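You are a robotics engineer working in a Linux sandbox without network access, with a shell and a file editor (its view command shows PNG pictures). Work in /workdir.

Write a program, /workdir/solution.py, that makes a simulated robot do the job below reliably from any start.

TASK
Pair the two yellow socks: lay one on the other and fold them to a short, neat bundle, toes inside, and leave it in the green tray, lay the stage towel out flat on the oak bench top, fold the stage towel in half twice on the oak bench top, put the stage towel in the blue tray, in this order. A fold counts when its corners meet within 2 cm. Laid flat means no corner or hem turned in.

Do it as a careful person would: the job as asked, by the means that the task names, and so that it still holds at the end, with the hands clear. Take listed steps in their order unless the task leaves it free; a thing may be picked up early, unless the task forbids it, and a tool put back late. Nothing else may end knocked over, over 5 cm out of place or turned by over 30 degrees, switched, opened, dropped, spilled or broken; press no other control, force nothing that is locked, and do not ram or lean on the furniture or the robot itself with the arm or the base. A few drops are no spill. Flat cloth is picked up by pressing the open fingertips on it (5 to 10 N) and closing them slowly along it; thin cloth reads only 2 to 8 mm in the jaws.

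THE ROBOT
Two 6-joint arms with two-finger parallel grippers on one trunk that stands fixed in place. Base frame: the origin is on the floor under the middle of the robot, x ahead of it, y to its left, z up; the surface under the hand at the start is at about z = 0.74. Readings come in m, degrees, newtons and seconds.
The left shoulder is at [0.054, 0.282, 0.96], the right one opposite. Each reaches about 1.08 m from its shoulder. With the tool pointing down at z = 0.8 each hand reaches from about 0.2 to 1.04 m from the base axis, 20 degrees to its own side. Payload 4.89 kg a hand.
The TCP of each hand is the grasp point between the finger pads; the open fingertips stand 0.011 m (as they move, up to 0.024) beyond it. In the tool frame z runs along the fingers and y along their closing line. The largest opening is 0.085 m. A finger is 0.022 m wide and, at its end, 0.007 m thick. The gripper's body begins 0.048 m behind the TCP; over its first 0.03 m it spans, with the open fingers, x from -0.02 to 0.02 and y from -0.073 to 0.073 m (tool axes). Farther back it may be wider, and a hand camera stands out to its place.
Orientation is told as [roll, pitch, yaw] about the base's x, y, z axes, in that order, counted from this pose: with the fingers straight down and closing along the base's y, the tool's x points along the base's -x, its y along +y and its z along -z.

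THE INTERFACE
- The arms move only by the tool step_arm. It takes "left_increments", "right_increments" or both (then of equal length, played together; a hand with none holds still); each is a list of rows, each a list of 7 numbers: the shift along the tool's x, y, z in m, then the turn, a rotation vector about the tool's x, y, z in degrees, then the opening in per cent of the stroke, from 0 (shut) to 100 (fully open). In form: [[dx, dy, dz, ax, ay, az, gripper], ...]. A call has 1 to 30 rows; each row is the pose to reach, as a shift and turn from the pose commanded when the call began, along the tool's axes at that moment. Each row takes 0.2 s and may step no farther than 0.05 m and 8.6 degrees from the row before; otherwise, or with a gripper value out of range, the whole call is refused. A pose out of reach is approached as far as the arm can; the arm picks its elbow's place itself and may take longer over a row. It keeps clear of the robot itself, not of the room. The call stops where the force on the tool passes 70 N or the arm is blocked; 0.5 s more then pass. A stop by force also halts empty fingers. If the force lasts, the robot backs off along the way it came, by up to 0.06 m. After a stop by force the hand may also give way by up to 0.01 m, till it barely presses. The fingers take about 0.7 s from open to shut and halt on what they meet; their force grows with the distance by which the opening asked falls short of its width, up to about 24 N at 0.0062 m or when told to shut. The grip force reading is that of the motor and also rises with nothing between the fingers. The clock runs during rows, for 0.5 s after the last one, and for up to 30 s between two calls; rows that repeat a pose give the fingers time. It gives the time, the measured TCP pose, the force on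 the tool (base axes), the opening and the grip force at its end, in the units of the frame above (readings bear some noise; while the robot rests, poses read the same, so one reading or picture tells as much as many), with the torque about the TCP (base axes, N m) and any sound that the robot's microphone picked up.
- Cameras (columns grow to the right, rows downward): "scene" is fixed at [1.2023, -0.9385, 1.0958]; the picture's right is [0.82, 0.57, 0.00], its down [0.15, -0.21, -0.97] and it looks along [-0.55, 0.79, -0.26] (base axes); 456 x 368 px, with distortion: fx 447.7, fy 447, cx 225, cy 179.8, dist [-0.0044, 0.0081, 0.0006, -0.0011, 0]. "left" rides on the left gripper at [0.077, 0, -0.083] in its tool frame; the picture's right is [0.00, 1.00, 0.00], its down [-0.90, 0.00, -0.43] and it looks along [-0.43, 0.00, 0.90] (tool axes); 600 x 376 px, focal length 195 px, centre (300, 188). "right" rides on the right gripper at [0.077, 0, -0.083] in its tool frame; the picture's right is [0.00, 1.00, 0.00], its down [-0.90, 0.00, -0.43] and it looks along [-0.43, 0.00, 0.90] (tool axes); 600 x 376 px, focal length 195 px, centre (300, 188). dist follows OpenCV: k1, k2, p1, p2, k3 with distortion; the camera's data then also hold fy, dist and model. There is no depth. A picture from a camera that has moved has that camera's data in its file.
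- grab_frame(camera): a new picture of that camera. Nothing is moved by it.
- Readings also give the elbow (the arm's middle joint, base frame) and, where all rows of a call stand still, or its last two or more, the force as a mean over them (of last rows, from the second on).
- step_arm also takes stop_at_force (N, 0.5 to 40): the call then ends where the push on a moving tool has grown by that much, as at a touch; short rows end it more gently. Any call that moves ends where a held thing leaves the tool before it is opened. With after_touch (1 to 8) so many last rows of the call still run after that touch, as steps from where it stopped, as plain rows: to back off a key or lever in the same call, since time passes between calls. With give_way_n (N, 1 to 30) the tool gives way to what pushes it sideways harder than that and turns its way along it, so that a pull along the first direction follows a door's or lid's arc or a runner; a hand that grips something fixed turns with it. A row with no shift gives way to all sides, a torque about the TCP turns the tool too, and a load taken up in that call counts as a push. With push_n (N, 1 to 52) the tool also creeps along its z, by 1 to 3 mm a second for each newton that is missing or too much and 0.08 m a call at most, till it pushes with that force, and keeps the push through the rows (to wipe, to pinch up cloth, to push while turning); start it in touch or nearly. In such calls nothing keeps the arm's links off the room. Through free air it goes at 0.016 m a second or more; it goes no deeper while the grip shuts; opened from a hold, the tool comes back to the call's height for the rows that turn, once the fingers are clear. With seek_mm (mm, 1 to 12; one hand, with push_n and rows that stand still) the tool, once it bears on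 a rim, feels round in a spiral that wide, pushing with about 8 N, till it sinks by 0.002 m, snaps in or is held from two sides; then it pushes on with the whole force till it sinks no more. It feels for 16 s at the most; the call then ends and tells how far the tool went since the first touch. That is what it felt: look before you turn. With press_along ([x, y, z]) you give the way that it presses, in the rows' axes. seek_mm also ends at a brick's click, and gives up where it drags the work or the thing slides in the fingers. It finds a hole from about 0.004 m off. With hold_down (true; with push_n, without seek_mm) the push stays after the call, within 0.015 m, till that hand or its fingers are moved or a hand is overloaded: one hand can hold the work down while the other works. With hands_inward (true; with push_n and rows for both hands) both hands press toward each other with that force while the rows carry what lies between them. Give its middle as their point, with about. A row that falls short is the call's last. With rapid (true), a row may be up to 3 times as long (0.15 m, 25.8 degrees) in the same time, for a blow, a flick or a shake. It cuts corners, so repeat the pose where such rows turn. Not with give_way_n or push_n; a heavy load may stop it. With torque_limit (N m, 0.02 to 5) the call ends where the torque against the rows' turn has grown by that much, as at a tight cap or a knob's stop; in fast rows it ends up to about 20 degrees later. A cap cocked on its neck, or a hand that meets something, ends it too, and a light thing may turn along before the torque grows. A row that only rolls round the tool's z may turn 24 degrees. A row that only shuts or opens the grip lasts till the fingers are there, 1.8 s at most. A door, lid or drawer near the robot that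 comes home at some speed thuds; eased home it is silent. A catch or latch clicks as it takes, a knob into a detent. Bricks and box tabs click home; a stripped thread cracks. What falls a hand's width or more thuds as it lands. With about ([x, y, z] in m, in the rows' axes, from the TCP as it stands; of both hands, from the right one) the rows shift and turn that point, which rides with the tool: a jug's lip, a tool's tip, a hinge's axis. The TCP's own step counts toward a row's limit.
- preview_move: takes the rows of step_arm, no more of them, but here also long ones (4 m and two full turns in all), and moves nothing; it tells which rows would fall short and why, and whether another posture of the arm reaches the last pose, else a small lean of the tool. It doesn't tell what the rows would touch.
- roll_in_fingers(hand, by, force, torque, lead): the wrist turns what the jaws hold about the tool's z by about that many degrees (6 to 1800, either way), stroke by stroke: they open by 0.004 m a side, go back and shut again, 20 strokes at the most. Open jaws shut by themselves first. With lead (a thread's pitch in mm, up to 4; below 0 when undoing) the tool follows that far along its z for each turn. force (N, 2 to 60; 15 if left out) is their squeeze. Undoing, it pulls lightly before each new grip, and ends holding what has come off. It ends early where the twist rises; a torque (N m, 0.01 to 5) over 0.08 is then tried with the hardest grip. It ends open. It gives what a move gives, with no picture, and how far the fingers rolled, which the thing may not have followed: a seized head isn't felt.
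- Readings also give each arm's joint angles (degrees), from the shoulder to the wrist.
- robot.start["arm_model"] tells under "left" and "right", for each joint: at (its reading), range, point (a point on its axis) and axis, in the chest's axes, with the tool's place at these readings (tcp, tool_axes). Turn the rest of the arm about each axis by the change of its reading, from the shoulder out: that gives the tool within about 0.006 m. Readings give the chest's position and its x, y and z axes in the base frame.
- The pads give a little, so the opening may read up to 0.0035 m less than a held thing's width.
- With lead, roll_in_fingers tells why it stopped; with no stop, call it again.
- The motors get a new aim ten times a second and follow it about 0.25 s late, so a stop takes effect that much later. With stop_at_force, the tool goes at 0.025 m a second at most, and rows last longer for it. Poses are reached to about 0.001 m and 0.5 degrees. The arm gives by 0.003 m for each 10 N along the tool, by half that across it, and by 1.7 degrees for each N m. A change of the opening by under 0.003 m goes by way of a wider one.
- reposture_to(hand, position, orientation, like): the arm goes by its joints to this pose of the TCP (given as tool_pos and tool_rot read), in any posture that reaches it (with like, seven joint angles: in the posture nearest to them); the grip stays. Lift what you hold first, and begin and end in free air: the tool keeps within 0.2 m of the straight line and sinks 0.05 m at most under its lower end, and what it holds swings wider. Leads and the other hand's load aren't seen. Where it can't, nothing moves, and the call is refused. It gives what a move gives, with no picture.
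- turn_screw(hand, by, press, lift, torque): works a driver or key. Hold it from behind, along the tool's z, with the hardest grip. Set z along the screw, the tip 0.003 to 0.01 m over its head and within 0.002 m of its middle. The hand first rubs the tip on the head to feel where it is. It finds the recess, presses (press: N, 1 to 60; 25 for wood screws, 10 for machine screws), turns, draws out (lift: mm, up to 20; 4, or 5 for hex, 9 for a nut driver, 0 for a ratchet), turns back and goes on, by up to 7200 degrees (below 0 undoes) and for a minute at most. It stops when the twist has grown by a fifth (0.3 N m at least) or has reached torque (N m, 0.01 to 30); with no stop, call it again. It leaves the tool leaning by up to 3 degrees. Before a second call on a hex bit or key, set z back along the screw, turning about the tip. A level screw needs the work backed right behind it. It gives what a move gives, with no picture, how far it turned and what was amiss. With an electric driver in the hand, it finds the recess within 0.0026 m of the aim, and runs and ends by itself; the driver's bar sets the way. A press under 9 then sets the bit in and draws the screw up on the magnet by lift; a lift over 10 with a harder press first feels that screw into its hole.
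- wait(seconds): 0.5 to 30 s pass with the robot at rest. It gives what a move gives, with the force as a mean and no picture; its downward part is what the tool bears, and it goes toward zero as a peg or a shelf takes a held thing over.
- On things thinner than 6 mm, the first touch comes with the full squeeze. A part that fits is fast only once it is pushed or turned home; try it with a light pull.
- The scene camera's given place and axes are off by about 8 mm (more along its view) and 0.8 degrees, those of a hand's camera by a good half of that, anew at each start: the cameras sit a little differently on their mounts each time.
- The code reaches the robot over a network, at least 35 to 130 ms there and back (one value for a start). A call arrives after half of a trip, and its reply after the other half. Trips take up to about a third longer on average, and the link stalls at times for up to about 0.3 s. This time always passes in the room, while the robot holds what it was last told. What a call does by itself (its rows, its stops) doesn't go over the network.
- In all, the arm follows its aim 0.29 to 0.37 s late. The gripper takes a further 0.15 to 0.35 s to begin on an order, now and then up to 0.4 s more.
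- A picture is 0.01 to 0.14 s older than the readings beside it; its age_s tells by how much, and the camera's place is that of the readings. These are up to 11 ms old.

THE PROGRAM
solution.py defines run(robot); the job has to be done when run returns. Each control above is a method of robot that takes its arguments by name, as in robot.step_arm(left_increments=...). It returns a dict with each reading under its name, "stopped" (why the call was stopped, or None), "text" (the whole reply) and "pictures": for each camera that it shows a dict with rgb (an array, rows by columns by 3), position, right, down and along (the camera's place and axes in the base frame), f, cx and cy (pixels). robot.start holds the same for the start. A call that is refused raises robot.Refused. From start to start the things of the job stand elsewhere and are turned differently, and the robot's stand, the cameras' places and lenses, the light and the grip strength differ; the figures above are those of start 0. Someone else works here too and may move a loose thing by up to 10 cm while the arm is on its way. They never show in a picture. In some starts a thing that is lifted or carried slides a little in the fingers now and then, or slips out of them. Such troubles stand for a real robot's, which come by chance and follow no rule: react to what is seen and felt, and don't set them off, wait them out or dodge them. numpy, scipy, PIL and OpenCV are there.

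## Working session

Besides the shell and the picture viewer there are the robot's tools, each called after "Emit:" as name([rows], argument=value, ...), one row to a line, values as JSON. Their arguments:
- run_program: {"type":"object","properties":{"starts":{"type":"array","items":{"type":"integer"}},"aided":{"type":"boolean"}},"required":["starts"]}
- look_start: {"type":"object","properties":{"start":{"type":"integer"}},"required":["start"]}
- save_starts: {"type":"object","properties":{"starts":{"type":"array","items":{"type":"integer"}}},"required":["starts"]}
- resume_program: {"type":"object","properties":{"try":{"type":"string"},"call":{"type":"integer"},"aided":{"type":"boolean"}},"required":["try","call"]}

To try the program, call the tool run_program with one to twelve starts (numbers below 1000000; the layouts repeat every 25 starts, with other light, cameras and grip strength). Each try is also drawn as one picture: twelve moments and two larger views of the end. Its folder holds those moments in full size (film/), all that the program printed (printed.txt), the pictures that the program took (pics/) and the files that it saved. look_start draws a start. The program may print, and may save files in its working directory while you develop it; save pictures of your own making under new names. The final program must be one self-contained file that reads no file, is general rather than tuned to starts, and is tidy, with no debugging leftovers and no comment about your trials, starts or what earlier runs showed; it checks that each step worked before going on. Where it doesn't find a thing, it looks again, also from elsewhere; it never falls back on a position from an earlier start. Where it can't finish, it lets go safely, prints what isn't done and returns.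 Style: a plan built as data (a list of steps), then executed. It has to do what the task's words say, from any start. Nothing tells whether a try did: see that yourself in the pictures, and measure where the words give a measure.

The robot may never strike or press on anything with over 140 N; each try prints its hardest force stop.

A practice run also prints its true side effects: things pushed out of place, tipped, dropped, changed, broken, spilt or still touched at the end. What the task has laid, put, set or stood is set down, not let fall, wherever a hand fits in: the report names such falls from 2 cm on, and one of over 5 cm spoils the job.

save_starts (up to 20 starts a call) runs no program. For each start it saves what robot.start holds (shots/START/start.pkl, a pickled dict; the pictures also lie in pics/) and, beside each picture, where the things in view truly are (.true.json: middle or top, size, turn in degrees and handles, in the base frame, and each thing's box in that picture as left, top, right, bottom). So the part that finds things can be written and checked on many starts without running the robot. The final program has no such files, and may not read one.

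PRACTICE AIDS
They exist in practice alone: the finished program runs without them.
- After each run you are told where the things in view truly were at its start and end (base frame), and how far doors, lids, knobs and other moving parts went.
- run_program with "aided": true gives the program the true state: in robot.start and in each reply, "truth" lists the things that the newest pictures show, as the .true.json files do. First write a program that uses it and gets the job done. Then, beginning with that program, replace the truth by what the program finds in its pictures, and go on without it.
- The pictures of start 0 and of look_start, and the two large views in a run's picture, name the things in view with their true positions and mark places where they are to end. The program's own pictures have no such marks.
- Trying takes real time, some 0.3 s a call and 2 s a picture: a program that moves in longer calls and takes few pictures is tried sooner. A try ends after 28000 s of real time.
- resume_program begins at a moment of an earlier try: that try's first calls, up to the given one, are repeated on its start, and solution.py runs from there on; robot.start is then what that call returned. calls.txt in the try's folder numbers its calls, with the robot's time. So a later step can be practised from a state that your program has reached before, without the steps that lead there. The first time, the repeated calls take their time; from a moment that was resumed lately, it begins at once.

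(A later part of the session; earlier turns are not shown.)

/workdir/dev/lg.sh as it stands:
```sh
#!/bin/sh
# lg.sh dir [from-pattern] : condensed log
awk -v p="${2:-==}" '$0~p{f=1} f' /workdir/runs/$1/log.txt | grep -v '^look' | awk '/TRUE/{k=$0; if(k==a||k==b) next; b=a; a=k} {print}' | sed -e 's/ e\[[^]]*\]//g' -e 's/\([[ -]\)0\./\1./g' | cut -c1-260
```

```bash
cd /workdir/dev; for s in 132 140; do ./lg.sh 031_start$s '== spread' | awk '/== quarter/{exit} {print}' | tail -32 | cut -c1-230; echo; done
```

```text
tabs {'left': .036, 'right': .028}
[197.1 +14] n12   l: [.711, -.039, .861] s91 l[.0, .0] F[.2, -2.7, .4] gap 3.8 r: [.719, -.291, .866] s271 l[.0, .0] F[.4, 2.3, -.3] gap 4.1
   TRUE  [.713, -.165, .773] [[.626, -.314, .744], [.824, -.317, .751], [.827, -.022, .748], [.624, -.018, .76]] top .877 sides [.198, .295, .203, .296]
corner left [.827, -.024] off [-.001, .0]
corner right [.829, -.318] off [-.003, .002]
tabs {'left': .038, 'right': .031}
[199.4 +12] n7   l: [.789, -.036, .76] s90 l[.0, .0] F[.3, -2.7, .2] gap 3.8 r: [.797, -.288, .76] s270 l[.0, .0] F[.2, 2.0, .3] gap 3.5
   TRUE held [.737, -.162, .748] [[.625, -.306, .744], [.824, -.317, .75], [.844, -.027, .743], [.644, -.008, .743]] top .772 sides [.199, .291, .201, .299]
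[201.2 +6] n3   l: [.789, -.036, .76] s90 l[.0, .0] F[.0, .1, .1] gap 10.7 r: [.797, -.288, .76] s270 l[.0, .0] F[.1, -.1, .1] gap 10.6
[204.0 +9] n10   l: [.818, -.036, .83] s90 l[.0, .0] F[-.1, .5, -.2] gap 67.9 r: [.826, -.288, .83] s270 l[.0, .0] F[-.1, -.6, -.2] gap 68.6
   TRUE released [.738, -.162, .747] [[.625, -.306, .744], [.823, -.317, .751], [.844, -.027, .743], [.644, -.008, .743]] top .773 sides [.198, .291, .201, .299]
   TRUE  [.738, -.162, .747] [[.625, -.306, .744], [.823, -.317, .751], [.844, -.027, .743], [.644, -.008, .743]] top .773 sides [.198, .291, .201, .299]
corner left [.839, -.024] off [.012, .0]
   TRUE  [.738, -.162, .747] [[.625, -.306, .744], [.823, -.317, .751], [.844, -.027, .743], [.644, -.008, .743]] top .774 sides [.198, .291, .201, .299]
corner right [.823, -.318] off [-.006, .0]
RESULT 1 {'left': [.038, .012, .0], 'right': [.031, -.006, -.0]}
[205.8 +6] n4   l: [.818, .084, .9] s90 l[.0, .0] F[-.2, .2, .3] gap 67.9 r: [.826, -.408, .9] s270 l[.0, .0] F[.2, -.8, -.1] gap 68.6
[208.9 +3] n12   l: [.55, .245, 1.05] s180 l[.0, .0] F[-.7, -.9, -.1] gap .1 r: [.743, -.16, .97] s180 l[.0, .0] F[.4, 1.0, .5] gap .0
find towel [.719, -.16] .33 area .06 cut .0
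sheet [[.624, -.311], [.825, -.323], [.84, -.008], [.646, -.004]] sides [.202, .315, .194, .308] size [.202, .313] blunt .012 area .06
VERDICT fold the towel in half good
== press_first_fold
sheet [[.624, -.311], [.825, -.323], [.84, -.008], [.646, -.004]] sides [.202, .315, .194, .308] size [.202, .313] blunt .012 area .06
[215.9 +12] n30   l: [.55, .245, 1.05] s180 l[.0, .0] F[.1, -.6, .9] gap .1 r: [.648, -.075, .771] s266 l[.0, .0] F[.2, .0, -1.4] gap .0
[222.7 +15] n30   l: [.55, .245, 1.05] s180 l[.0, .0] F[.3, -.1, 1.1] gap .1 r: [.642, -.158, .785] s266 l[.0, .0] F[.0, .0, -.4] gap .0
[229.5 +15] n30   l: [.55, .245, 1.05] s180 l[.0, .0] F[.2, -.3, -.3] gap .1 r: [.634, -.27, .744] s266 l[.0, .0] F[.0, .5, 3.9] gap .0
[232.3 +8] n10   l: [.55, .245, 1.05] s180 l[.0, .0] F[-1.1, .3, -.4] gap .1 r: [.632, -.298, .785] s266 l[.0, .0] F[.1, .2, -.4] gap .0
[235.9 +4] n14   l: [.55, .245, 1.05] s180 l[.0, .0] F[-.7, .4, -.3] gap .1 r: [.759, -.163, .97] s180 l[.0, .0] F[-.1, .2, -.2] gap .0
   TRUE  [.736, -.162, .747] [[.622, -.306, .744], [.821, -.319, .751], [.843, -.026, .743], [.642, -.01, .743]] top .774 sides [.199, .294, .202, .297]
find towel [.734, -.163] .33 area .061 cut .0
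sheet [[.62, -.306], [.823, -.324], [.835, -.008], [.645, -.005]] sides [.204, .316, .191, .302] size [.202, .317] blunt .017 area .061
VERDICT press the first fold good

tabs {'left': .016, 'right': .012}
[185.3 +15] n13   l: [.743, -.065, .874] s91 l[.0, .0] F[.3, -.4, .0] gap 2.7 r: [.748, -.312, .877] s271 l[.0, .0] F[.7, .0, -.5] gap 3.3
   TRUE  [.729, -.192, .773] [[.643, -.338, .743], [.841, -.345, .751], [.852, -.049, .743], [.633, -.044, .744]] top .889 sides [.198, .296, .219, .294]
corner left [.851, -.049] off [.002, -.001]
   TRUE  [.729, -.192, .772] [[.643, -.338, .743], [.841, -.345, .751], [.852, -.049, .743], [.633, -.044, .744]] top .889 sides [.198, .296, .219, .294]
corner right [.849, -.344] off [-.004, .006]
tabs {'left': .014, 'right': .012}
[188.2 +14] n8   l: [.836, -.064, .76] s90 l[.0, -.0] F[-.8, -.9, .7] gap 2.7 r: [.837, -.311, .76] s270 l[.0, .0] F[-.3, -.4, .9] gap 3.3
   TRUE held [.75, -.191, .747] [[.644, -.338, .746], [.841, -.343, .751], [.854, -.05, .743], [.637, -.045, .752]] top .773 sides [.197, .293, .217, .293]
[189.7 +5] n3   l: [.836, -.064, .76] s90 l[.0, -.0] F[.2, .2, .0] gap 9.5 r: [.837, -.311, .76] s270 l[.0, .0] F[-.2, .1, -.2] gap 9.9
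[192.6 +6] n10   l: [.853, -.064, .83] s90 l[4.0, -3.0] F[-.8, -.7, .5] gap 44.2 r: [.854, -.311, .83] s270 l[.0, .0] F[.7, -.3, -.7] gap 45.0
   TRUE released [.751, -.191, .746] [[.644, -.338, .745], [.867, -.331, .746], [.855, -.043, .752], [.636, -.045, .751]] top .761 sides [.223, .288, .219, .293]
   TRUE  [.751, -.191, .746] [[.644, -.338, .745], [.867, -.331, .746], [.855, -.043, .752], [.636, -.045, .751]] top .761 sides [.223, .288, .219, .293]
corner left [.851, -.043] off [.0, .006]
corner right [.869, -.33] off [.02, .014]
RESULT 1 {'left': [.014, -.0, .006], 'right': [.012, .02, .014]}
[194.5 +4] n4   l: [.853, .056, .9] s90 l[4.0, -3.0] F[-.3, .6, -.1] gap 44.2 r: [.854, -.431, .9] s270 l[.0, .0] F[-.2, -.1, 1.3] gap 45.0
[197.7 +3] n12   l: [.55, .235, 1.05] s180 l[.0, .0] F[.2, -.5, .0] gap .0 r: [.765, -.186, .97] s180 l[.0, .0] F[.3, .8, .1] gap .0
find towel [.741, -.186] .33 area .068 cut .0
sheet [[.641, -.341], [.871, -.322], [.863, -.044], [.638, -.039]] sides [.231, .279, .225, .302] size [.233, .313] blunt .016 area .068
VERDICT fold the towel in half good
== press_first_fold
sheet [[.641, -.341], [.871, -.322], [.863, -.044], [.638, -.039]] sides [.231, .279, .225, .302] size [.233, .313] blunt .016 area .068
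[204.7 +12] n30   l: [.55, .235, 1.05] s180 l[.0, .0] F[-.8, -.3, .6] gap .0 r: [.645, -.108, .771] s271 l[.0, .0] F[.1, .3, -.8] gap .0
[211.5 +17] n30   l: [.55, .235, 1.05] s180 l[.0, .0] F[-.2, -.5, .5] gap .0 r: [.646, -.19, .785] s271 l[.0, .0] F[-.4, -.8, .4] gap .0
[218.3 +16] n30   l: [.55, .235, 1.05] s180 l[.0, .0] F[.2, .0, .0] gap .0 r: [.648, -.3, .744] s271 l[.0, .0] F[1.2, .4, 4.6] gap .0
[221.1 +8] n10   l: [.55, .235, 1.05] s180 l[.0, .0] F[.0, -.1, .8] gap .0 r: [.648, -.327, .785] s271 l[.0, .0] F[.0, .0, -.4] gap .0
[224.7 +3] n14   l: [.55, .235, 1.05] s180 l[.0, .0] F[.0, .3, .0] gap .0 r: [.779, -.195, .97] s180 l[.0, .0] F[.1, -.1, .2] gap .0
   TRUE  [.75, -.19, .746] [[.639, -.329, .743], [.866, -.331, .747], [.854, -.042, .752], [.635, -.046, .747]] top .758 sides [.227, .289, .219, .283]
find towel [.754, -.195] .33 area .068 cut .0
sheet [[.636, -.331], [.867, -.337], [.862, -.043], [.638, -.043]] sides [.231, .294, .225, .289] size [.238, .308] blunt .019 area .068
VERDICT press the first fold good
```

```bash
cd /workdir/dev; ls; wc -l head.py motion.py vision.py socksee.py towelsee.py prim.py job.py devkit.py; cat head.py motion.py
```

```text
a.py
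b.py
c1.py
cal.py
common.py
crop.py
cv.py
devkit.py
e1.py
e10.py
e11.py
e2.py
e3.py
e4.py
e5.py
e6.py
e7.py
e8.py
e9.py
ex.py
fl.sh
head.py
job.py
last.sh
lay.py
ld.py
lg.sh
lib0.py
mk.sh
mont.py
motion.py
o.py
old
pk.py
prim.py
queue.txt
socksee.py
stub.py
sv.py
t1.py
t10.py
t11.py
t12.py
t2.py
t3.py
t4.py
t5.py
t6.py
t7.py
t8.py
t9.py
towelsee.py
tv.py
vision.py
x1.py
x2.py
x3.py
x4.py
x5.py
x6.py
xp.py
xs.py
zm.py
   11 head.py
  212 motion.py
  181 vision.py
   72 socksee.py
   99 towelsee.py
  241 prim.py
  653 job.py
   48 devkit.py
 1517 total
"""Pairs two socks into a bundle, lays a towel out flat, folds it twice, and puts both in their trays."""

from collections import namedtuple
from copy import copy
from itertools import product

import cv2
import numpy as np
from scipy.ndimage import map_coordinates
from scipy.optimize import least_squares
from scipy.spatial.transform import Rotation

HANDS = ("left", "right")
ARM_BASE = {"left": np.array([0.06, 0.42]), "right": np.array([0.06, -0.42])}
FULL_GAP = 0.085
BENCH = 0.74
BENCH_X = (0.5, 1.3)
LEFTWARD = {"left": 1, "right": -1}


class Setback(Exception):
    """A move or a grasp did not go as planned."""


# ---------------------------------------------------------------- geometry

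def unit(v):
    return np.asarray(v, float) / max(np.linalg.norm(v), 1e-9)


def way(degrees):
    return np.array([np.cos(np.radians(degrees)), np.sin(np.radians(degrees))])


def heading(v):
    return float(np.degrees(np.arctan2(v[1], v[0])))


def wrap(degrees, period=360.0):
    return (degrees + period / 2) % period - period / 2


def left_of(v):
    return np.array([-v[1], v[0]])


def dist(a, b):
    return float(np.linalg.norm(np.asarray(a) - np.asarray(b)))


class Pose:
    """A hand's pose, told by its fingertips.

    xy is the middle between the tips and z their lowest point. side is the heading of the camera's side of the
    hand, lean a level vector that points where the tips lean (its length in degrees), and gap the opening.
    """

    def __init__(self, xy, z, side=180.0, lean=(0.0, 0.0), gap=0.0):
        self.xy, self.z, self.side = np.array(xy, float), float(z), float(side)
        self.lean, self.gap = np.array(lean, float), float(gap)

    def but(self, **changes):
        return Pose(**{**vars(self), **changes})

    def toward(self, other, t):
        return Pose(**{k: v + (vars(other)[k] - v) * t for k, v in vars(self).items()})

    def axes(self):
        upright = np.column_stack([[*way(self.side), 0], [*way(self.side - 90), 0], [0, 0, -1]])
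        return Rotation.from_rotvec([self.lean[1], -self.lean[0], 0], degrees=True).as_matrix() @ upright

    def tcp(self):
        axes = self.axes()
        length = np.sqrt(0.0572 ** 2 - (self.gap / 2 - 0.005) ** 2) * 0.93 - 0.0292
        corner = 0.011 * abs(axes[2, 0]) + (self.gap / 2 + 0.006) * abs(axes[2, 1])
        return np.array([*self.xy, self.z + corner]) - axes[:, 2] * length

    @staticmethod
    def of(hand, tcp, axes, gap):
        lean = unit(axes[:2, 2]) * np.degrees(np.arccos(np.clip(-axes[2, 2], -1, 1)))
        upright = Rotation.from_rotvec([-lean[1], lean[0], 0], degrees=True).as_matrix() @ axes
        pose = Pose((0, 0), 0, wrist_side(hand, tcp[:2], heading(upright[:, 0])), lean, gap)
        shift = tcp - pose.tcp()
        return pose.but(xy=shift[:2], z=shift[2])


def arm_heading(hand, xy):
    """Heading of the upright plane in which the arm lies when its wrist is over xy."""
    span = np.asarray(xy) - ARM_BASE[hand]
    return heading(span) + (1 if hand == "left" else -1) * np.degrees(np.arcsin(0.134 / np.linalg.norm(span)))


def wrist_side(hand, xy, side):
    """The same heading, counted within the wrist's range of turn."""
    plane = arm_heading(hand, xy)
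    return plane + (side - plane) % 360


def overreach(hand, pose):
    """How far the wrist lies beyond the comfortable length of upper arm and forearm."""
    along = pose.axes()[:, 2]
    wrist = pose.tcp() - 0.242 * along
    plane = way(arm_heading(hand, wrist[:2]))
    link = unit(np.cross(along, [*left_of(plane), 0]))
    joint = wrist - 0.1 * link
    return np.hypot((joint[:2] - ARM_BASE[hand]) @ plane, joint[2] - 0.96) - 0.806


def in_reach(hand, pose, direction=None, most=48.0):
    """The pose, leaning just as much more as the arm needs to get there, up to most degrees in all."""
    if overreach(hand, pose) <= 0:
        return pose
    direction = unit(pose.xy - ARM_BASE[hand]) if direction is None else direction
    already = pose.lean @ direction
    low, high = 0.0, max(0.0, np.sqrt(max(0.0, most ** 2 - pose.lean @ pose.lean + already ** 2)) - already)
    for _ in range(12):
        middle = (low + high) / 2
        if overreach(hand, pose.but(lean=pose.lean + direction * middle)) > 0:
            low = middle
        else:
            high = middle
    return pose.but(lean=pose.lean + direction * high)


# ---------------------------------------------------------------- arms

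class Arms:
    """Moves the hands through poses in the base frame and keeps the latest readings."""

    def __init__(self, robot):
        self.robot, self.reading = robot, robot.start
        self.pose, self.doubt = {}, {}
        for hand in HANDS:
            self.pose[hand] = self.measured(hand, min(FULL_GAP, self.gap(hand)))
            self.doubt[hand] = 0

    def gap(self, hand):
        return self.reading[hand + "_finger_gap"]

    def holds(self, hand):
        return self.pose[hand].gap == 0 and self.gap(hand) > 0.0011

    def force(self, hand):
        return np.array(self.reading.get(hand + "_mean force", self.reading[hand + "_wrist_force"]))

    def measured(self, hand, gap):
        turn = Rotation.from_euler("xyz", self.reading[hand + "_tool_rot"], degrees=True).as_matrix()
        return Pose.of(hand, np.array(self.reading[hand + "_tool_pos"]), turn @ np.diag([-1.0, 1, -1]), gap)

    def rows(self, legs, pace):
        """Cuts legs ({hand: pose}, with an optional pace or count of rows) into rows that step_arm accepts."""
        now = {hand: self.pose[hand] for hand in HANDS if any(hand in leg for leg in legs)}
        rows = []
        for leg in legs:
            goal = {hand: leg.get(hand, now[hand]) for hand in now}
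            count = max([leg.get("rows", 1)] + [
                int(np.ceil(dist([*now[h].xy, now[h].z], [*goal[h].xy, goal[h].z]) / leg.get("pace", pace) - 1e-6))
                for h in now])
            for _ in range(6):
                cut = [{h: in_reach(h, now[h].toward(goal[h], i / count)) for h in now} for i in range(count + 1)]
                excess = max(max(dist(a[h].tcp(), b[h].tcp()) / 0.048,
                                 np.degrees(Rotation.from_matrix(a[h].axes().T @ b[h].axes()).magnitude()) / 8.3)
                             for a, b in zip(cut, cut[1:]) for h in now)
                if excess <= 1:
                    break
                count = int(np.ceil(count * min(excess, 8 if count < 10 else 1.5)))
            else:
                raise Setback("no smooth way to the pose")
            rows += cut[1:]
            now = goal
        return rows

    def increments(self, rows):
        arguments = {}
        for hand in rows[0]:
            origin, axes = self.pose[hand].tcp(), self.pose[hand].axes()
            arguments[hand + "_increments"] = [
                [*map(float, axes.T @ (row[hand].tcp() - origin)),
                 *map(float, Rotation.from_matrix(axes.T @ row[hand].axes()).as_rotvec(degrees=True)),
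                 float(np.clip(row[hand].gap / FULL_GAP * 100, 0, 100))] for row in rows]
        return arguments

    def move(self, *legs, pace=0.045, **options):
        """Goes through the legs; a pace is the fingertips' travel in one row."""
        rows = self.rows(legs, pace)
        while rows:
            count = min(30, self.under_half_turn(rows))
            part, rows = rows[:count], rows[count:]
            self.reading = self.robot.step_arm(**self.increments(part), **options)
            stopped = self.reading["stopped"] or ("out of reach" in self.reading["text"] and "out of reach")
            note(self, part, options)  # dev
            for hand, pose in part[-1].items():
                self.track(hand, pose, stopped, "push_n" in options)
            if stopped and "stop_at_force" in options:
                return
            if stopped:
                raise Setback(stopped)

    def reaches(self, *legs):
        """Whether the arms get through these poses, clear of each other."""
        rows = [{hand: in_reach(hand, pose) for hand, pose in leg.items()} for leg in legs]
        return "short" not in self.robot.preview_move(**self.increments(rows))["text"]

    def under_half_turn(self, rows):
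        for i, row in enumerate(rows):
            if any(abs(pose.side - self.pose[hand].side) > 165 for hand, pose in row.items()):
                return max(i, 1)
        return len(rows)

    def track(self, hand, asked, stopped, pushed):
        """Keeps the commanded pose, from which step_arm counts, also where the robot has changed it."""
        seen = self.measured(hand, asked.gap)
        seen.side = asked.side + wrap(seen.side - asked.side)
        if stopped:
            seen.side = wrist_side(hand, seen.xy, seen.side)
            self.pose[hand], self.doubt[hand] = seen, 3
        elif pushed:
            self.pose[hand], self.doubt[hand] = asked.but(z=seen.z - 0.0003 * self.force(hand)[2]), 2
        elif self.doubt[hand] and np.linalg.norm(self.force(hand)) < 2.5:
            self.pose[hand] = asked.toward(seen, 0.6)
            self.doubt[hand] -= 1
        else:
            self.pose[hand] = asked
```

```bash
cd /workdir/dev; cat vision.py towelsee.py
```

```text
# ---------------------------------------------------------------- seeing

CAMERA_PLACE = np.array([0.077, 0.0, -0.083])
CAMERA_AXES = np.array([[0, 1, 0], [-0.903, 0, -0.43], [-0.43, 0, 0.903]])
OAK = np.log([208.0, 165.0, 117.0])


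def disc(radius):
    return cv2.getStructuringElement(cv2.MORPH_ELLIPSE, (2 * radius + 1, 2 * radius + 1))


def parts_of(mask):
    """The connected parts of a mask, the largest first."""
    count, labels, stats, _ = cv2.connectedComponentsWithStats(mask.astype(np.uint8), connectivity=4)
    return [labels == i + 1 for i in np.argsort(-stats[1:, cv2.CC_STAT_AREA])[:8]]


class Camera:
    """A hand camera, with what has been learnt of its mount and of its colours."""

    def __init__(self):
        self.shift, self.oak = np.zeros(3), OAK

    def learn_colours(self, picture):
        """Takes the commonest oak-like colour on the bench's plane as the one that all others are told from."""
        for spread in (0.22, 0.12, 0.07):
            top = TopView(picture, self, (BENCH_X, (-1.0, 1.0)), BENCH, 0.008)
            like = top.seen & (np.hypot(top.red, top.yellow) < spread) & (np.abs(top.light) < 0.6)
            if like.sum() > 200:
                self.oak = np.median(top.logs[like], axis=0)

    def learn_mount(self, picture):
        """Finds the camera's offset from where the open fingertips appear; tells whether both were plain to see."""
        def pixels(points, shift=0.0):
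            seen = (np.array(points) - CAMERA_PLACE - shift) @ CAMERA_AXES.T
            return np.array([picture["cx"], picture["cy"]]) + picture["f"] * seen[:, :2] / seen[:, 2:]

        bright = picture["rgb"].max(axis=2).astype(np.float32)
        steps = np.arange(-22, 22.1, 0.25)
        shifts = np.stack(np.meshgrid(steps, steps), -1).reshape(-1, 1, 2)
        corners, found = [], []
        for s in (-1, 1):
            pad = [[-0.008, s * 0.0425, 0.011], [0.011, s * 0.0425, 0.011],
                   [0.011, s * 0.0495, 0.011], [0.011, s * 0.0495, -0.004]]
            line = pixels(pad)
            spots = np.concatenate([np.linspace(a, b, 10)[1:-1] for a, b in zip(line, line[1:])])
            out = np.repeat([-s * left_of(unit(b - a)) for a, b in zip(line, line[1:])], 8, axis=0)
            deep, inside, outside, clear = (
                map_coordinates(bright, (spots + shifts + out * d).transpose(2, 0, 1)[::-1], order=1)
                for d in (-4, -1.5, 1.5, 4))
            score = (np.sqrt(np.clip((outside - inside) / (clear + 10), 0, 1)) - 0.3 * deep / (clear + 10)).mean(axis=1)
            if score.max() < 0.4:
                return False
            corners.append(pad[1])
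            found.append(line[1] + shifts[score.argmax(), 0])
        fit = least_squares(lambda shift: (pixels(corners, shift) - found).ravel(), np.zeros(3))
        if np.abs(fit.fun).max() > 1.5 or np.abs(fit.x).max() > 0.016:
            return False
        self.shift = fit.x
        return True

    def frame(self, picture):
        axes = np.array([picture["right"], picture["down"], picture["along"]])
        return np.array(picture["position"]) + axes.T @ CAMERA_AXES @ self.shift, axes

    def project(self, picture, points):
        place, axes = self.frame(picture)
        seen = (points - place) @ axes.T
        depth = np.maximum(seen[..., 2:], 1e-3)
        return np.array([picture["cx"], picture["cy"]]) + picture["f"] * seen[..., :2] / depth


class TopView:
    """A picture laid out on a level plane, with its colours counted from that of the oak."""

    def __init__(self, picture, camera, window, z, cell=0.002):
        self.origin, self.cell, self.z = np.array([window[0][0], window[1][0]]), cell, z
        self.eye = camera.frame(picture)[0]
        self.grid = np.stack(np.meshgrid(*(np.arange(a, b, cell) for a, b in window), indexing="ij"), -1)
        spots = camera.project(picture, np.dstack([self.grid, np.full(self.grid.shape[:2], z)])).astype(np.float32)
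        column, row = spots[..., 0], spots[..., 1]
        height, width = picture["rgb"].shape[:2]
        breadth = np.interp(row, [200, 222, 240, 376], [22, 26, 75, 290]) + 1000 * picture.get("gap", FULL_GAP)
        fingers = (np.abs(column - picture["cx"]) < breadth) & (row > 200)
        self.seen = (column >= 0) & (column <= width - 1) & (row >= 0) & (row <= height - 1) & ~fingers
        smooth = cv2.GaussianBlur(picture["rgb"].astype(np.float32), (0, 0), 0.7)
        self.logs = np.log(cv2.remap(smooth, column, row, cv2.INTER_LINEAR) + 8)
        r, g, b = np.moveaxis(self.logs - camera.oak, -1, 0)
        self.red, self.yellow, self.light = r - g, g - b, g

    def hide(self, box):
        """Counts a box, and what lies behind it, as unseen."""
        foot = np.array([box.point(a, b, 0.004) for a in (-1, 1) for b in (-1, 1)])
        rim = self.eye[:2] + (foot - self.eye[:2]) * (self.eye[2] - self.z) / max(self.eye[2] - box.top, 0.02)
        self.seen &= ~self.filled(cv2.convexHull(np.vstack([foot, rim]).astype(np.float32))[:, 0])

    def tidy(self, mask, close=0.003, clear=0.003):
        mask = cv2.morphologyEx((mask & self.seen).astype(np.uint8), cv2.MORPH_CLOSE, disc(round(close / self.cell)))
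        return cv2.morphologyEx(mask, cv2.MORPH_OPEN, disc(round(clear / self.cell))) > 0

    def coloured(self, name):
        red, yellow, light = self.red, self.yellow, self.light
        return self.tidy({
            "oak": (np.abs(red) < 0.12) & (np.abs(yellow) < 0.17) & (light > -0.9),
            "sock": (yellow > 0.22) & (np.abs(red) < 0.2) & (light > -0.9),
            "blue": (red < -0.33) & (yellow < -0.42) & (light > -1.5),
            "green": (red < -0.3) & (yellow > -0.25) & (light > -1.7),
            "grey": (np.abs(yellow - self.grey()) < 0.055) & (np.abs(red + 0.23) < 0.11) & (light > -1.3),
        }[name])

    def grey(self):
        """The tint of the basket, the coldest of the neutral things."""
        neutral = self.seen & (np.abs(self.red + 0.23) < 0.1) & (np.abs(self.yellow + 0.41) < 0.13) & (self.light > -1)
        return np.percentile(self.yellow[neutral], 30) if neutral.any() else -0.39

    def area(self, mask):
        return mask.sum() * self.cell ** 2

    def cut_off(self, mask):
        """The share of a shape's edge that borders on the unseen."""
        edge = (cv2.dilate(mask.astype(np.uint8), disc(2)) > 0) & ~mask
        return (edge & ~self.seen).sum() / max(edge.sum(), 1)

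    def outline(self, mask):
        lines, _ = cv2.findContours(mask.astype(np.uint8), cv2.RETR_EXTERNAL, cv2.CHAIN_APPROX_NONE)
        return self.origin + max(lines, key=len)[:, 0, ::-1] * self.cell

    def filled(self, polygon):
        mask = np.zeros(self.seen.shape, np.uint8)
        corners = np.round((np.asarray(polygon) - self.origin)[:, ::-1] / self.cell * 16).astype(np.int32)
        return cv2.fillPoly(mask, [corners], 1, shift=4) > 0

    def at(self, values, points):
        index = np.moveaxis((np.asarray(points) - self.origin) / self.cell, -1, 0)
        return map_coordinates(values.astype(np.float32), index, order=1, mode="nearest")


class Box:
    """An open box on the bench. Its first axis points away from the robot, its second to the left."""

    def __init__(self, points, height):
        (x, y), (a, b), angle = cv2.minAreaRect(np.asarray(points, np.float32) * 1000)
        turn = wrap(angle, 90)
        self.centre, self.top = np.array([x, y]) / 1000, BENCH + height
        self.axes = np.array([way(turn), way(turn + 90)])
        self.half = np.array([a, b] if abs(wrap(angle - turn, 180)) < 45 else [b, a]) / 2000

    def point(self, ahead, left, margin=0.0):
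        return self.centre + ((self.half + margin) * [ahead, left]) @ self.axes

    def outside(self, points):
        """How far points lie outside the walls; below zero within them."""
        return (np.abs((np.asarray(points)[..., :2] - self.centre) @ self.axes.T) - self.half).max(axis=-1)

    def clearance(self, points):
        return np.maximum(np.abs(self.outside(points) + 0.003) - 0.003, points[..., 2] - self.top).min()


def find_box(picture, camera, colour, height, least):
    """The box of that colour: what shows it both at the height of its rim and at that of its foot."""
    rim, foot = (TopView(picture, camera, ((BENCH_X[0], 1.2), (-1.0, 1.0)), BENCH + z, 0.003) for z in (height, 0.002))
    hulls = []
    for top in (rim, foot):
        parts = parts_of(top.coloured(colour))
        if not parts:
            return None
        hulls.append(top.filled(cv2.convexHull(top.outline(parts[0]).astype(np.float32))[:, 0]))
    mask = hulls[0] & hulls[1]
    if rim.area(mask) < least:
        return None
    box = Box(rim.outline(mask), height)
    return box if rim.area(mask) > 0.88 * 4 * box.half.prod() else None


def find_front(picture, camera, y):
    """How far ahead the oak begins, or None."""
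    top = TopView(picture, camera, ((0.4, 0.7), (y - 0.2, y + 0.2)), BENCH, 0.001)
    rise = np.where(top.seen[:-4] & top.seen[4:] & (np.abs(top.light[4:]) < 0.4), top.light[4:] - top.light[:-4], 0)
    profile = np.median(rise, axis=1)
    return top.grid[profile.argmax() + 4, 0, 0] + 0.002 if profile.max() > 0.2 else None

# ---------------------------------------------------------------- towel

TOWEL_WIDTH, TOWEL_LENGTH, STRIPE_INSET = 0.298, 0.436, 0.037


class Corner:
    """A corner of the towel that lies open, with the ways inward along its short and its long edge."""

    def __init__(self, xy, turn, mirror, score=0.0):
        self.xy, self.mirror, self.score = np.array(xy), mirror, score
        self.short, self.long = way(turn), way(turn + 90 * mirror)


def towel_in(top, ground):
    """The towel's shape against the given ground, and its red stripes."""
    stripes = (top.red > -0.04) & (top.yellow < -0.2) & (top.red - top.yellow > 0.3) & top.seen
    if ground == "grey":
        cloth = (top.yellow > top.grey() + 0.045) & (top.yellow < -0.12)
    else:
        cloth = (top.red + top.yellow < -0.3) & (top.red > -0.33) & (top.light > -0.9)
    return top.tidy(cloth | stripes, 0.004, 0.004), stripes


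def find_corners(top, cloth, stripes):
    """Places where two edges meet squarely and a stripe runs beside one of them, the surest first."""
    size = int(0.07 / top.cell)
    offsets = np.stack(np.meshgrid(*[np.arange(-size, size + 1) * top.cell] * 2, indexing="ij"), -1)
    ground, cloth, stripes = (m.astype(np.float32) for m in (top.seen & ~cloth, cloth, stripes))
    poses, best, index = [], np.zeros(cloth.shape, np.float32), np.zeros(cloth.shape, int)

    def share(values, stencil):
        return cv2.filter2D(values, -1, stencil.astype(np.float32) / stencil.sum(), borderType=cv2.BORDER_CONSTANT)

    for mirror in (1, -1):
        for turn in range(0, 360, 6):
            a, b = offsets @ way(turn), offsets @ way(turn + 90 * mirror)
            near, depth = (a < 0.055) & (b < 0.04), np.minimum(a, b)
            score = (share(cloth, near & (depth > 0) & (depth < 0.01)) * share(ground, near & (depth < 0) & (depth > -0.01))) ** 2
            score *= np.clip(0.3 + 1.5 * share(stripes, near & (b > 0) & (np.abs(a - STRIPE_INSET) < 0.007)), 0, 1)
            index[score > best] = len(poses)
            best = np.maximum(best, score)
            poses.append((turn, mirror))
    corners = []
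    while len(corners) < 4 and best.max() > 0.45:
        spot = np.unravel_index(best.argmax(), best.shape)
        corners.append(Corner(top.grid[spot], *poses[index[spot]], best[spot]))
        best[np.linalg.norm(top.grid - top.grid[spot], axis=-1) < 0.04] = 0
    return corners


def sharpened(outline, corner):
    """Where the straight edges on both sides of a rounded corner of an outline meet."""
    index = int(np.linalg.norm(outline - corner, axis=1).argmin())
    lines = []
    for sense in (1, -1):
        run = outline[(index + sense * np.arange(min(40, len(outline) // 4))) % len(outline)]
        run = run[np.abs(np.linalg.norm(run - corner, axis=1) - 0.03) < 0.021]
        if len(run) < 5:
            return np.array(corner)
        dx, dy, x, y = cv2.fitLine(run.astype(np.float32), cv2.DIST_L2, 0, 0.01, 0.01).ravel()
        lines.append((-dy, dx, dx * y - dy * x))
    normals, offsets = np.array(lines)[:, :2], np.array(lines)[:, 2]
    if abs(np.linalg.det(normals)) < 0.7:
        return np.array(corner)
    meeting = np.linalg.solve(normals, offsets)
    return meeting if dist(meeting, corner) < 0.015 else np.array(corner)


def levelled(outline, corner, out, inward):
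    """The corner brought in line with the flat middle of its edge, for a corner that stands up appears too far out."""
    along, beyond = (outline - corner) @ inward, (outline - corner) @ out
    run = (along > 0.04) & (along < 0.15) & (np.abs(beyond) < 0.035)
    if run.sum() < 25:
        return corner
    return corner + out * np.clip(np.polyfit(along[run], beyond[run], 1)[1], -0.02, 0.01)


class Sheet:
    """The towel's outline on the bench. Its corners run near right, far right, far left, near left."""

    def __init__(self, top, mask):
        self.outline, self.area = top.outline(mask), top.area(mask)
        frame = Box(self.outline, 0)
        self.centre, self.axes, self.size = frame.centre, frame.axes, 2 * frame.half
        own = (self.outline - self.centre) @ self.axes.T
        tips = [self.outline[(own @ d).argmax()] for d in ((-1, -1), (1, -1), (1, 1), (-1, 1))]
        self.corners = np.array([sharpened(self.outline, tip) for tip in tips], float)
        self.sides = np.linalg.norm(np.roll(self.corners, -1, axis=0) - self.corners, axis=1)
        self.bluntness = max(dist(tip, frame.point(*np.sign((tip - self.centre) @ self.axes.T))) for tip in tips)

    def excess(self, ahead, across):
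        """By how much the sides are longer than they should be."""
        return self.sides - [ahead, across, ahead, across]

    def far_edge(self, spot):
        """The point of the outline that lies straight ahead of a spot within it."""
        own = (self.outline - spot) @ self.axes.T
        return self.outline[np.where(np.abs(own[:, 1]) < 0.003, own[:, 0], -1).argmax()]
```

```bash
cd /workdir/dev; cat prim.py devkit.py
```

```text
# ---------------------------------------------------------------- handling cloth

def hand_skin(pose):
    """Points on the outside of a gripper and its camera."""
    half, axes = pose.gap / 2, pose.axes()
    heights = np.arange(0, 0.125, 0.008)
    steps = [0, 0.035, 0.05, 0.065, 0.085, 0.12]
    wide = np.interp(heights, steps, [half + 0.008, half + 0.014, half + 0.028, max(half + 0.03, 0.055), 0.073, 0.073])
    deep = np.interp(heights, steps, [0.011, 0.011, 0.014, 0.02, 0.025, 0.04])
    points = [[a * d, b * w, 0.02 - h] for h, w, d in zip(heights, wide, deep)
              for a in (-1, 1) for b in np.linspace(-1, 1, 9)]
    points += [[x, y, -0.068 + 0.45 * max(x - 0.077, 0)] for x in np.arange(0.03, 0.101, 0.007) for y in (-0.022, 0, 0.022)]
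    return pose.tcp() + np.array(points) @ axes.T


Bite = namedtuple("Bite", "inset opening roll")


class Grip:
    """A way to take an edge: the inner finger pins the cloth while the outer one scoops the edge up against it.

    out points from the cloth across its edge, flip tells on which side the camera is, and lean is added to
    the bite's own roll.
    """

    def __init__(self, hand, edge, out, bite, flip, lean=(0.0, 0.0)):
        self.hand, self.edge, self.out, self.bite = hand, edge, out, bite
        start = Pose(edge + out * (bite.opening / 2 - bite.inset), BENCH, wrist_side(hand, edge, heading(out) + 90 * flip),
                     lean - out * bite.roll, bite.opening)
        along = left_of(out) * np.sign(left_of(out) @ (edge - ARM_BASE[hand]))
        self.open = in_reach(hand, start, along, 40)
        self.shut = self.open.but(xy=edge + out * (0.15 * bite.opening - bite.inset), gap=0.0)

    def room(self, boxes):
        return min(box.clearance(hand_skin(pose)) for box in boxes for pose in (self.open, self.shut))


def facing(pose, out):
    """The camera's heading, nearest to the present one, at which the jaws close along out."""
    return pose.side + wrap(heading(out) + 90 - pose.side, 180)


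class Workplace:
    """The robot at the bench: what it knows of the boxes there, and its ways to look at and handle cloth."""

    def __init__(self, robot):
        self.robot, self.arms = robot, Arms(robot)
        self.cameras = {hand: Camera() for hand in HANDS}
        self.boxes, self.middle, self.front = {}, 0.0, None
        self.focus, self.sight, self.pair = None, None, None
        self.wary, self.towel_out = True, False

    # looking

    def picture(self, hand):
        return {**self.robot.grab_frame(camera=hand)["pictures"][hand], "gap": self.arms.gap(hand)}

    def parked(self, hand):
        return Pose((0.55, self.middle + 0.42 * LEFTWARD[hand]), 1.05, 180)

    def rise(self):
        if min(pose.z for pose in self.arms.pose.values()) < 0.85:
            return [{hand: pose.but(z=max(pose.z, 0.86)) for hand, pose in self.arms.pose.items()}]
        return []

    def stand_back(self):
        self.arms.move(*self.rise(), {hand: self.parked(hand) for hand in HANDS})

    def go_over(self, hand, spot, height, side=180.0, gap=0.0):
        """Brings a hand's camera to that height over the spot, and the other hand out of the way."""
        other = HANDS[hand == "left"]
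        pose = Pose(np.array(spot) - way(side) * (0.077 - 0.16 * height), BENCH + height - 0.1, side, gap=gap)
        for back in np.arange(0, 0.2, 0.01):
            viewpoint = pose.but(xy=pose.xy - unit(pose.xy - ARM_BASE[hand]) * back)
            if np.radians(np.linalg.norm(in_reach(hand, viewpoint).lean)) * (height - 0.1) <= back:
                break
        self.arms.move(*self.rise(), {hand: viewpoint, other: self.parked(other)}, {"rows": 1})
        if any(self.arms.holds(h) for h in HANDS):
            raise Setback("cloth has clung to the fingers")

    def view(self, hand, spot, reach, z):
        ahead = np.clip([spot[0] - reach, spot[0] + reach], self.front - 0.025, self.front + 0.53)
        return TopView(self.picture(hand), self.cameras[hand], (ahead, (spot[1] - reach, spot[1] + reach)), z)

    def cloth_in(self, top, kind):
        """Where socks, the towel on the bench or the towel in its basket show in a view."""
        if kind == "socks":
            return top.coloured("sock")
        if kind == "heap":
            within = copy(top)
            within.seen = top.seen & (self.boxes["basket"].outside(top.grid) < -0.008)
            return towel_in(within, "grey")[0]
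        top.hide(self.boxes["basket"])
        return towel_in(top, "oak")[0]

    def expect(self, spot, height, z=BENCH + 0.003, lengthwise=False):
        """Notes where the next look should begin."""
        self.focus, self.sight = (np.array(spot, float), height, z, lengthwise), None

    def find(self, kind, least):
        """A view that shows the cloth whole, and the cloth in it; it looks from elsewhere as long as needed."""
        if self.sight and self.sight[0] is self.arms.reading:
            return self.sight[1:]
        spot, height, z, lengthwise = self.focus
        elsewhere = [(0.8, self.middle + y) for y in (0.0, -0.35, 0.3)] if kind != "heap" else [spot + (0, 0.1)]
        best = None
        for _ in range(4):
            hand = "left" if spot[1] > 0.0 or kind == "heap" else "right"
            self.go_over(hand, spot, height, 180 - 90 * LEFTWARD[hand] * lengthwise)
            top = self.view(hand, spot, 0.36, z)
            cloth = self.cloth_in(top, kind)
            parts = [part for part in parts_of(cloth) if top.area(part) > least]
            if not parts and (best or not elsewhere):
                break
            if not parts:
                spot, height = np.array(elsewhere.pop(0)), 0.52
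                continue
            cloth = np.any(parts[:2 if kind == "socks" else 1], axis=0)
            log("find", kind, spot, height, "area", top.area(cloth), "cut", top.cut_off(cloth))  # dev
            if best is None or top.area(cloth) > best[0].area(best[1]):
                best = top, cloth
            if top.cut_off(cloth) < 0.12 or height > 0.5:
                break
            spot, height = top.grid[cloth].mean(axis=0), height + 0.08
        if best is None:
            raise Setback(f"no {kind} in sight")
        self.focus, self.sight = (best[0].grid[best[1]].mean(axis=0), height, z, lengthwise), (self.arms.reading, *best)
        return best

    def confirm(self, grip, kind, top, cloth):
        """Makes sure, from right above, that the cloth still lies where it was seen."""
        if not self.wary:
            return
        close = self.view(grip.hand, grip.edge, 0.08, top.z)
        differs = self.cloth_in(close, kind) != (top.at(cloth, close.grid) > 0.5)
        both = close.seen & (top.at(top.seen, close.grid) > 0.99) & (np.linalg.norm(close.grid - grip.edge, axis=-1) < 0.065)
        log("confirm", (differs & both).sum() / max(both.sum(), 1), close.area(both))  # dev
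        if (differs & both).sum() > 0.2 * both.sum():
            raise Setback("the cloth has been moved")

    # handling

    def fits(self, grip):
        return overreach(grip.hand, grip.open) < 0.002 and grip.room(self.boxes.values()) > 0.004

    def best(self, grips, side):
        """Of the grips that fit, the one with the most room, the least lean and the camera nearest to that side."""
        def cost(grip):
            return (np.linalg.norm(grip.open.lean + grip.out * grip.bite.roll) + 0.3 * abs(grip.open.side - side)
                    - 2 * grip.bite.roll - 1500 * min(grip.room(self.boxes.values()), 0.014))

        return min(filter(self.fits, grips), key=cost, default=None)

    def hover(self, *grips, z=0.86):
        goal = {hand: self.parked(hand) for hand in HANDS} | {grip.hand: grip.open.but(z=z) for grip in grips}
        self.arms.move(*self.rise(), goal, {"rows": 1})

    def pinch(self, grips, floor, least, force=7.0):
        """Presses the open fingertips down, closes them slowly, and checks that each holds at least so much."""
        def each(pose, z):
            return {grip.hand: getattr(grip, pose).but(z=z) for grip in grips}

        arms, z = self.arms, floor + 0.003
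        arms.move(each("open", floor + 0.03), {**each("open", z), "pace": 0.014})
        if max(arms.force(grip.hand)[2] for grip in grips) > 16:
            raise Setback("the fingers met something above the cloth")
        wiggle = {hand: pose.but(side=pose.side + 1) for hand, pose in each("shut", z).items()}
        arms.move({**each("open", z), "rows": 3}, {**each("shut", z), "rows": 6}, wiggle, each("shut", z), push_n=force)
        arms.move({**each("shut", z + 0.012), "rows": 2})
        if min(arms.gap(grip.hand) for grip in grips) < least:
            raise Setback("the pinch missed")

    def eased(self, hands):
        """The poses in which these hands, which must still hold the cloth, no longer press on it."""
        arms = self.arms
        if not all(arms.holds(hand) for hand in hands):
            raise Setback("the cloth has slipped out")
        return {h: arms.pose[h].but(z=arms.pose[h].z + 0.00045 * max(arms.force(h)[2] - 1.5, 0)) for h in hands}

    def release(self, outs, opening, sweep, rise=0.002):
        """Opens the jaws a little and strokes the held edge down flat, outward, without pressing on it."""
        arms, start = self.arms, self.eased(outs)

        def each(along, up):
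            return {h: pose.but(xy=pose.xy + outs[h] * along, z=pose.z + up, gap=opening) for h, pose in start.items()}

        arms.move({**each(opening / 2 - 0.002, 0), "rows": 3}, {"rows": 1}, {**each(sweep, rise), "rows": 3},
                  {**each(sweep + 0.005, 0.07), "rows": 3})

    def unpinch(self, outs, opening):
        """Draws the outer finger away, so that the held edge drops flat while the inner finger stays where it is."""
        loose = {h: pose.but(gap=self.arms.gap(h) + 0.007) for h, pose in self.eased(outs).items()}
        wide = {h: pose.but(xy=pose.xy + outs[h] * (opening - pose.gap) / 2, gap=opening) for h, pose in loose.items()}
        self.arms.move(loose, {"rows": 2})
        self.arms.move({**wide, "rows": 5}, {"rows": 2}, {h: pose.but(z=pose.z + 0.07) for h, pose in wide.items()}, pace=0.025)

    def slide(self, hand, pose, shift):
        """Gathers a handful of rumpled cloth and slides it along."""
        arms, other = self.arms, HANDS[hand == "left"]
        arms.move(*self.rise(), {hand: pose.but(z=0.88), other: self.parked(other)}, {hand: pose.but(z=pose.z + 0.04)})
        arms.move({hand: pose.but(z=pose.z + 0.003)}, pace=0.005, stop_at_force=5.0)
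        shut = arms.pose[hand].but(z=arms.pose[hand].z + 0.003, gap=0.0)
        arms.move({hand: shut, "rows": 6}, {"rows": 2})
        there = shut.but(xy=shut.xy + shift, z=shut.z + 0.008)
        arms.move({hand: shut.but(z=there.z)}, {hand: there}, {"rows": 1}, {hand: there.but(gap=0.06), "rows": 3}, {"rows": 3},
                  {hand: there.but(z=0.88, gap=0.06), "pace": 0.04}, pace=0.015)

    def nudge(self, spot, shift, floor):
        """Slides flat cloth along under a shut fingertip."""
        hand = min(HANDS, key=lambda h: dist(spot, ARM_BASE[h]))
        other, pose = HANDS[hand == "left"], Pose(spot, floor + 0.003, wrist_side(hand, spot, 180))
        pose = max((pose.but(side=side) for side in (180, 135, 225, 90, 270)), key=lambda p: min(0.015, *(
            box.clearance(hand_skin(in_reach(hand, p.but(xy=p.xy + s)))) for box in self.boxes.values() for s in (0, shift))))
        self.arms.move(*self.rise(), {hand: pose.but(z=0.86), other: self.parked(other)}, {hand: pose.but(z=floor + 0.03)},
                       {hand: pose, "pace": 0.014})
        self.arms.move({hand: pose, "rows": 3}, {hand: pose.but(xy=spot + shift)}, {"rows": 1}, pace=0.01, push_n=4.0)

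    def press(self, start, end, layers):
        """Dabs along a crease, which has the cloth on its left, so that it keeps its fold."""
        along, legs = unit(end - start), []
        for spot in np.linspace(start + along * 0.014, end - along * 0.014, round(dist(start, end) / 0.027)):
            above = Pose(spot + left_of(along) * 0.007, BENCH + 0.045, 225 + wrap(heading(along) - 225, 180))
            legs += [{"right": above}, {"right": above.but(z=BENCH + 0.001 + 0.0015 * layers), "pace": 0.015},
                     {"rows": 2}, {"right": above, "pace": 0.03}]
        self.arms.move(*self.rise(), {"left": self.parked("left"), "right": legs[0]["right"].but(z=0.86)}, *legs)
        self.expect(self.focus[0], 0.33, BENCH + 0.003 * layers)

    def let_go(self):
        """Sets down whatever the hands hold, and lifts them clear."""
        arms = self.arms
        held = {hand: arms.pose[hand] for hand in HANDS if arms.holds(hand)}
        if any(pose.z > BENCH + 0.05 for pose in held.values()):
            shift = (0.85, self.middle) - np.mean([pose.xy for pose in held.values()], axis=0)
            high = max(pose.z for pose in held.values()) + 0.03
            arms.move({h: p.but(xy=p.xy + shift - (0.25, 0), z=high) for h, p in held.items()}
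                      | {h: self.parked(h) for h in HANDS if h not in held},
                      {h: p.but(xy=p.xy + shift, z=BENCH + 0.02) for h, p in held.items()})
        opened = {hand: pose.but(gap=max(pose.gap, 0.03)) for hand, pose in arms.pose.items()}
        arms.move({**opened, "rows": 4}, {hand: pose.but(z=max(pose.z, 0.86)) for hand, pose in opened.items()})


# ---- development only
import os, pickle, time
_log = open("log.txt", "w")
def _f(v):
    if isinstance(v, np.ndarray): return np.round(v.astype(float), 3).tolist()
    if isinstance(v, (float, np.floating)): return round(float(v), 3)
    if isinstance(v, dict): return {k: _f(x) for k, x in v.items()}
    if isinstance(v, (list, tuple)): return [_f(x) for x in v]
    return v
def log(*a): print(*map(_f, a), file=_log, flush=True)
def start_no(): return int(os.getcwd().split("start")[-1].split("_")[0])
WATCH = 3000
_t = [time.time()]
def note(self, part, options):
    r = self.reading; now = time.time()
    f = lambda v, n=1: np.round(v, n).tolist()
    log(f"[{r['t']:.1f} +{now-_t[0]:.0f}] n{len(part)}", options or '', r["stopped"] or '', *[
        f"{h[0]}: {f([*p.xy, p.z], 3)} s{p.side:.0f} l{f(p.lean, 0)} e{f((np.array(r[h+'_tool_pos']) - p.tcp()) * 1000)} F{f(self.force(h))} gap {self.gap(h)*1000:.1f}" for h, p in part[-1].items()])
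    _t[0] = now
    extra = [l for l in r["text"].split("\n") if not l.startswith(("t:", "left_", "right_", "chest", "left joints", "right joints", "stopped in"))]
    if extra: log("   NOTE", extra)
_n = [0]
_tag = [""]
def things(t, name): return [x for x in t or [] if x["name"] == name]
def truth_line(t, say=""):
    for q in things(t, "stage towel" if "towel" in _tag[0] or "press" in _tag[0] else "yellow sock"):
        C = np.array(q["corners"]); m = C[:, :2].mean(0); C = C[np.argsort([(heading(c[:2] - m) + 180) % 360 for c in C])]
        log("   TRUE", say, q["centre"], C, "top", q["top_z"], "sides", np.linalg.norm((np.roll(C, -1, 0) - C)[:, :2], axis=1))
def peek(place, say): truth_line(place.arms.reading.get("truth"), say)
def snap(place, cam, tag="", **more):
    r = place.robot.grab_frame(camera=cam)
    p = r["pictures"][cam]; _n[0] += 1
    pickle.dump(dict(p, truth=r.get("truth"), **more), open(f"v{_n[0]:03d}_{cam}_{tag}.pkl", "wb"))
    log("look", _n[0], cam, tag); truth_line(r.get("truth"))
    return p
def _picture(self, hand):
    p = snap(self, hand, _tag[0], shift=self.cameras[hand].shift, oak=self.cameras[hand].oak, gap=self.arms.gap(hand), focus=self.focus)
    return {**p, "gap": self.arms.gap(hand)}
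Workplace.picture = _picture
def tag(t): _tag[0] = t; log("==", t)
_run = run
def run(robot):
    import signal
    def _out(*a): raise KeyboardInterrupt("watchdog")
    signal.signal(signal.SIGALRM, _out); signal.alarm(WATCH)
    globals().get("main", _run)(robot)
```

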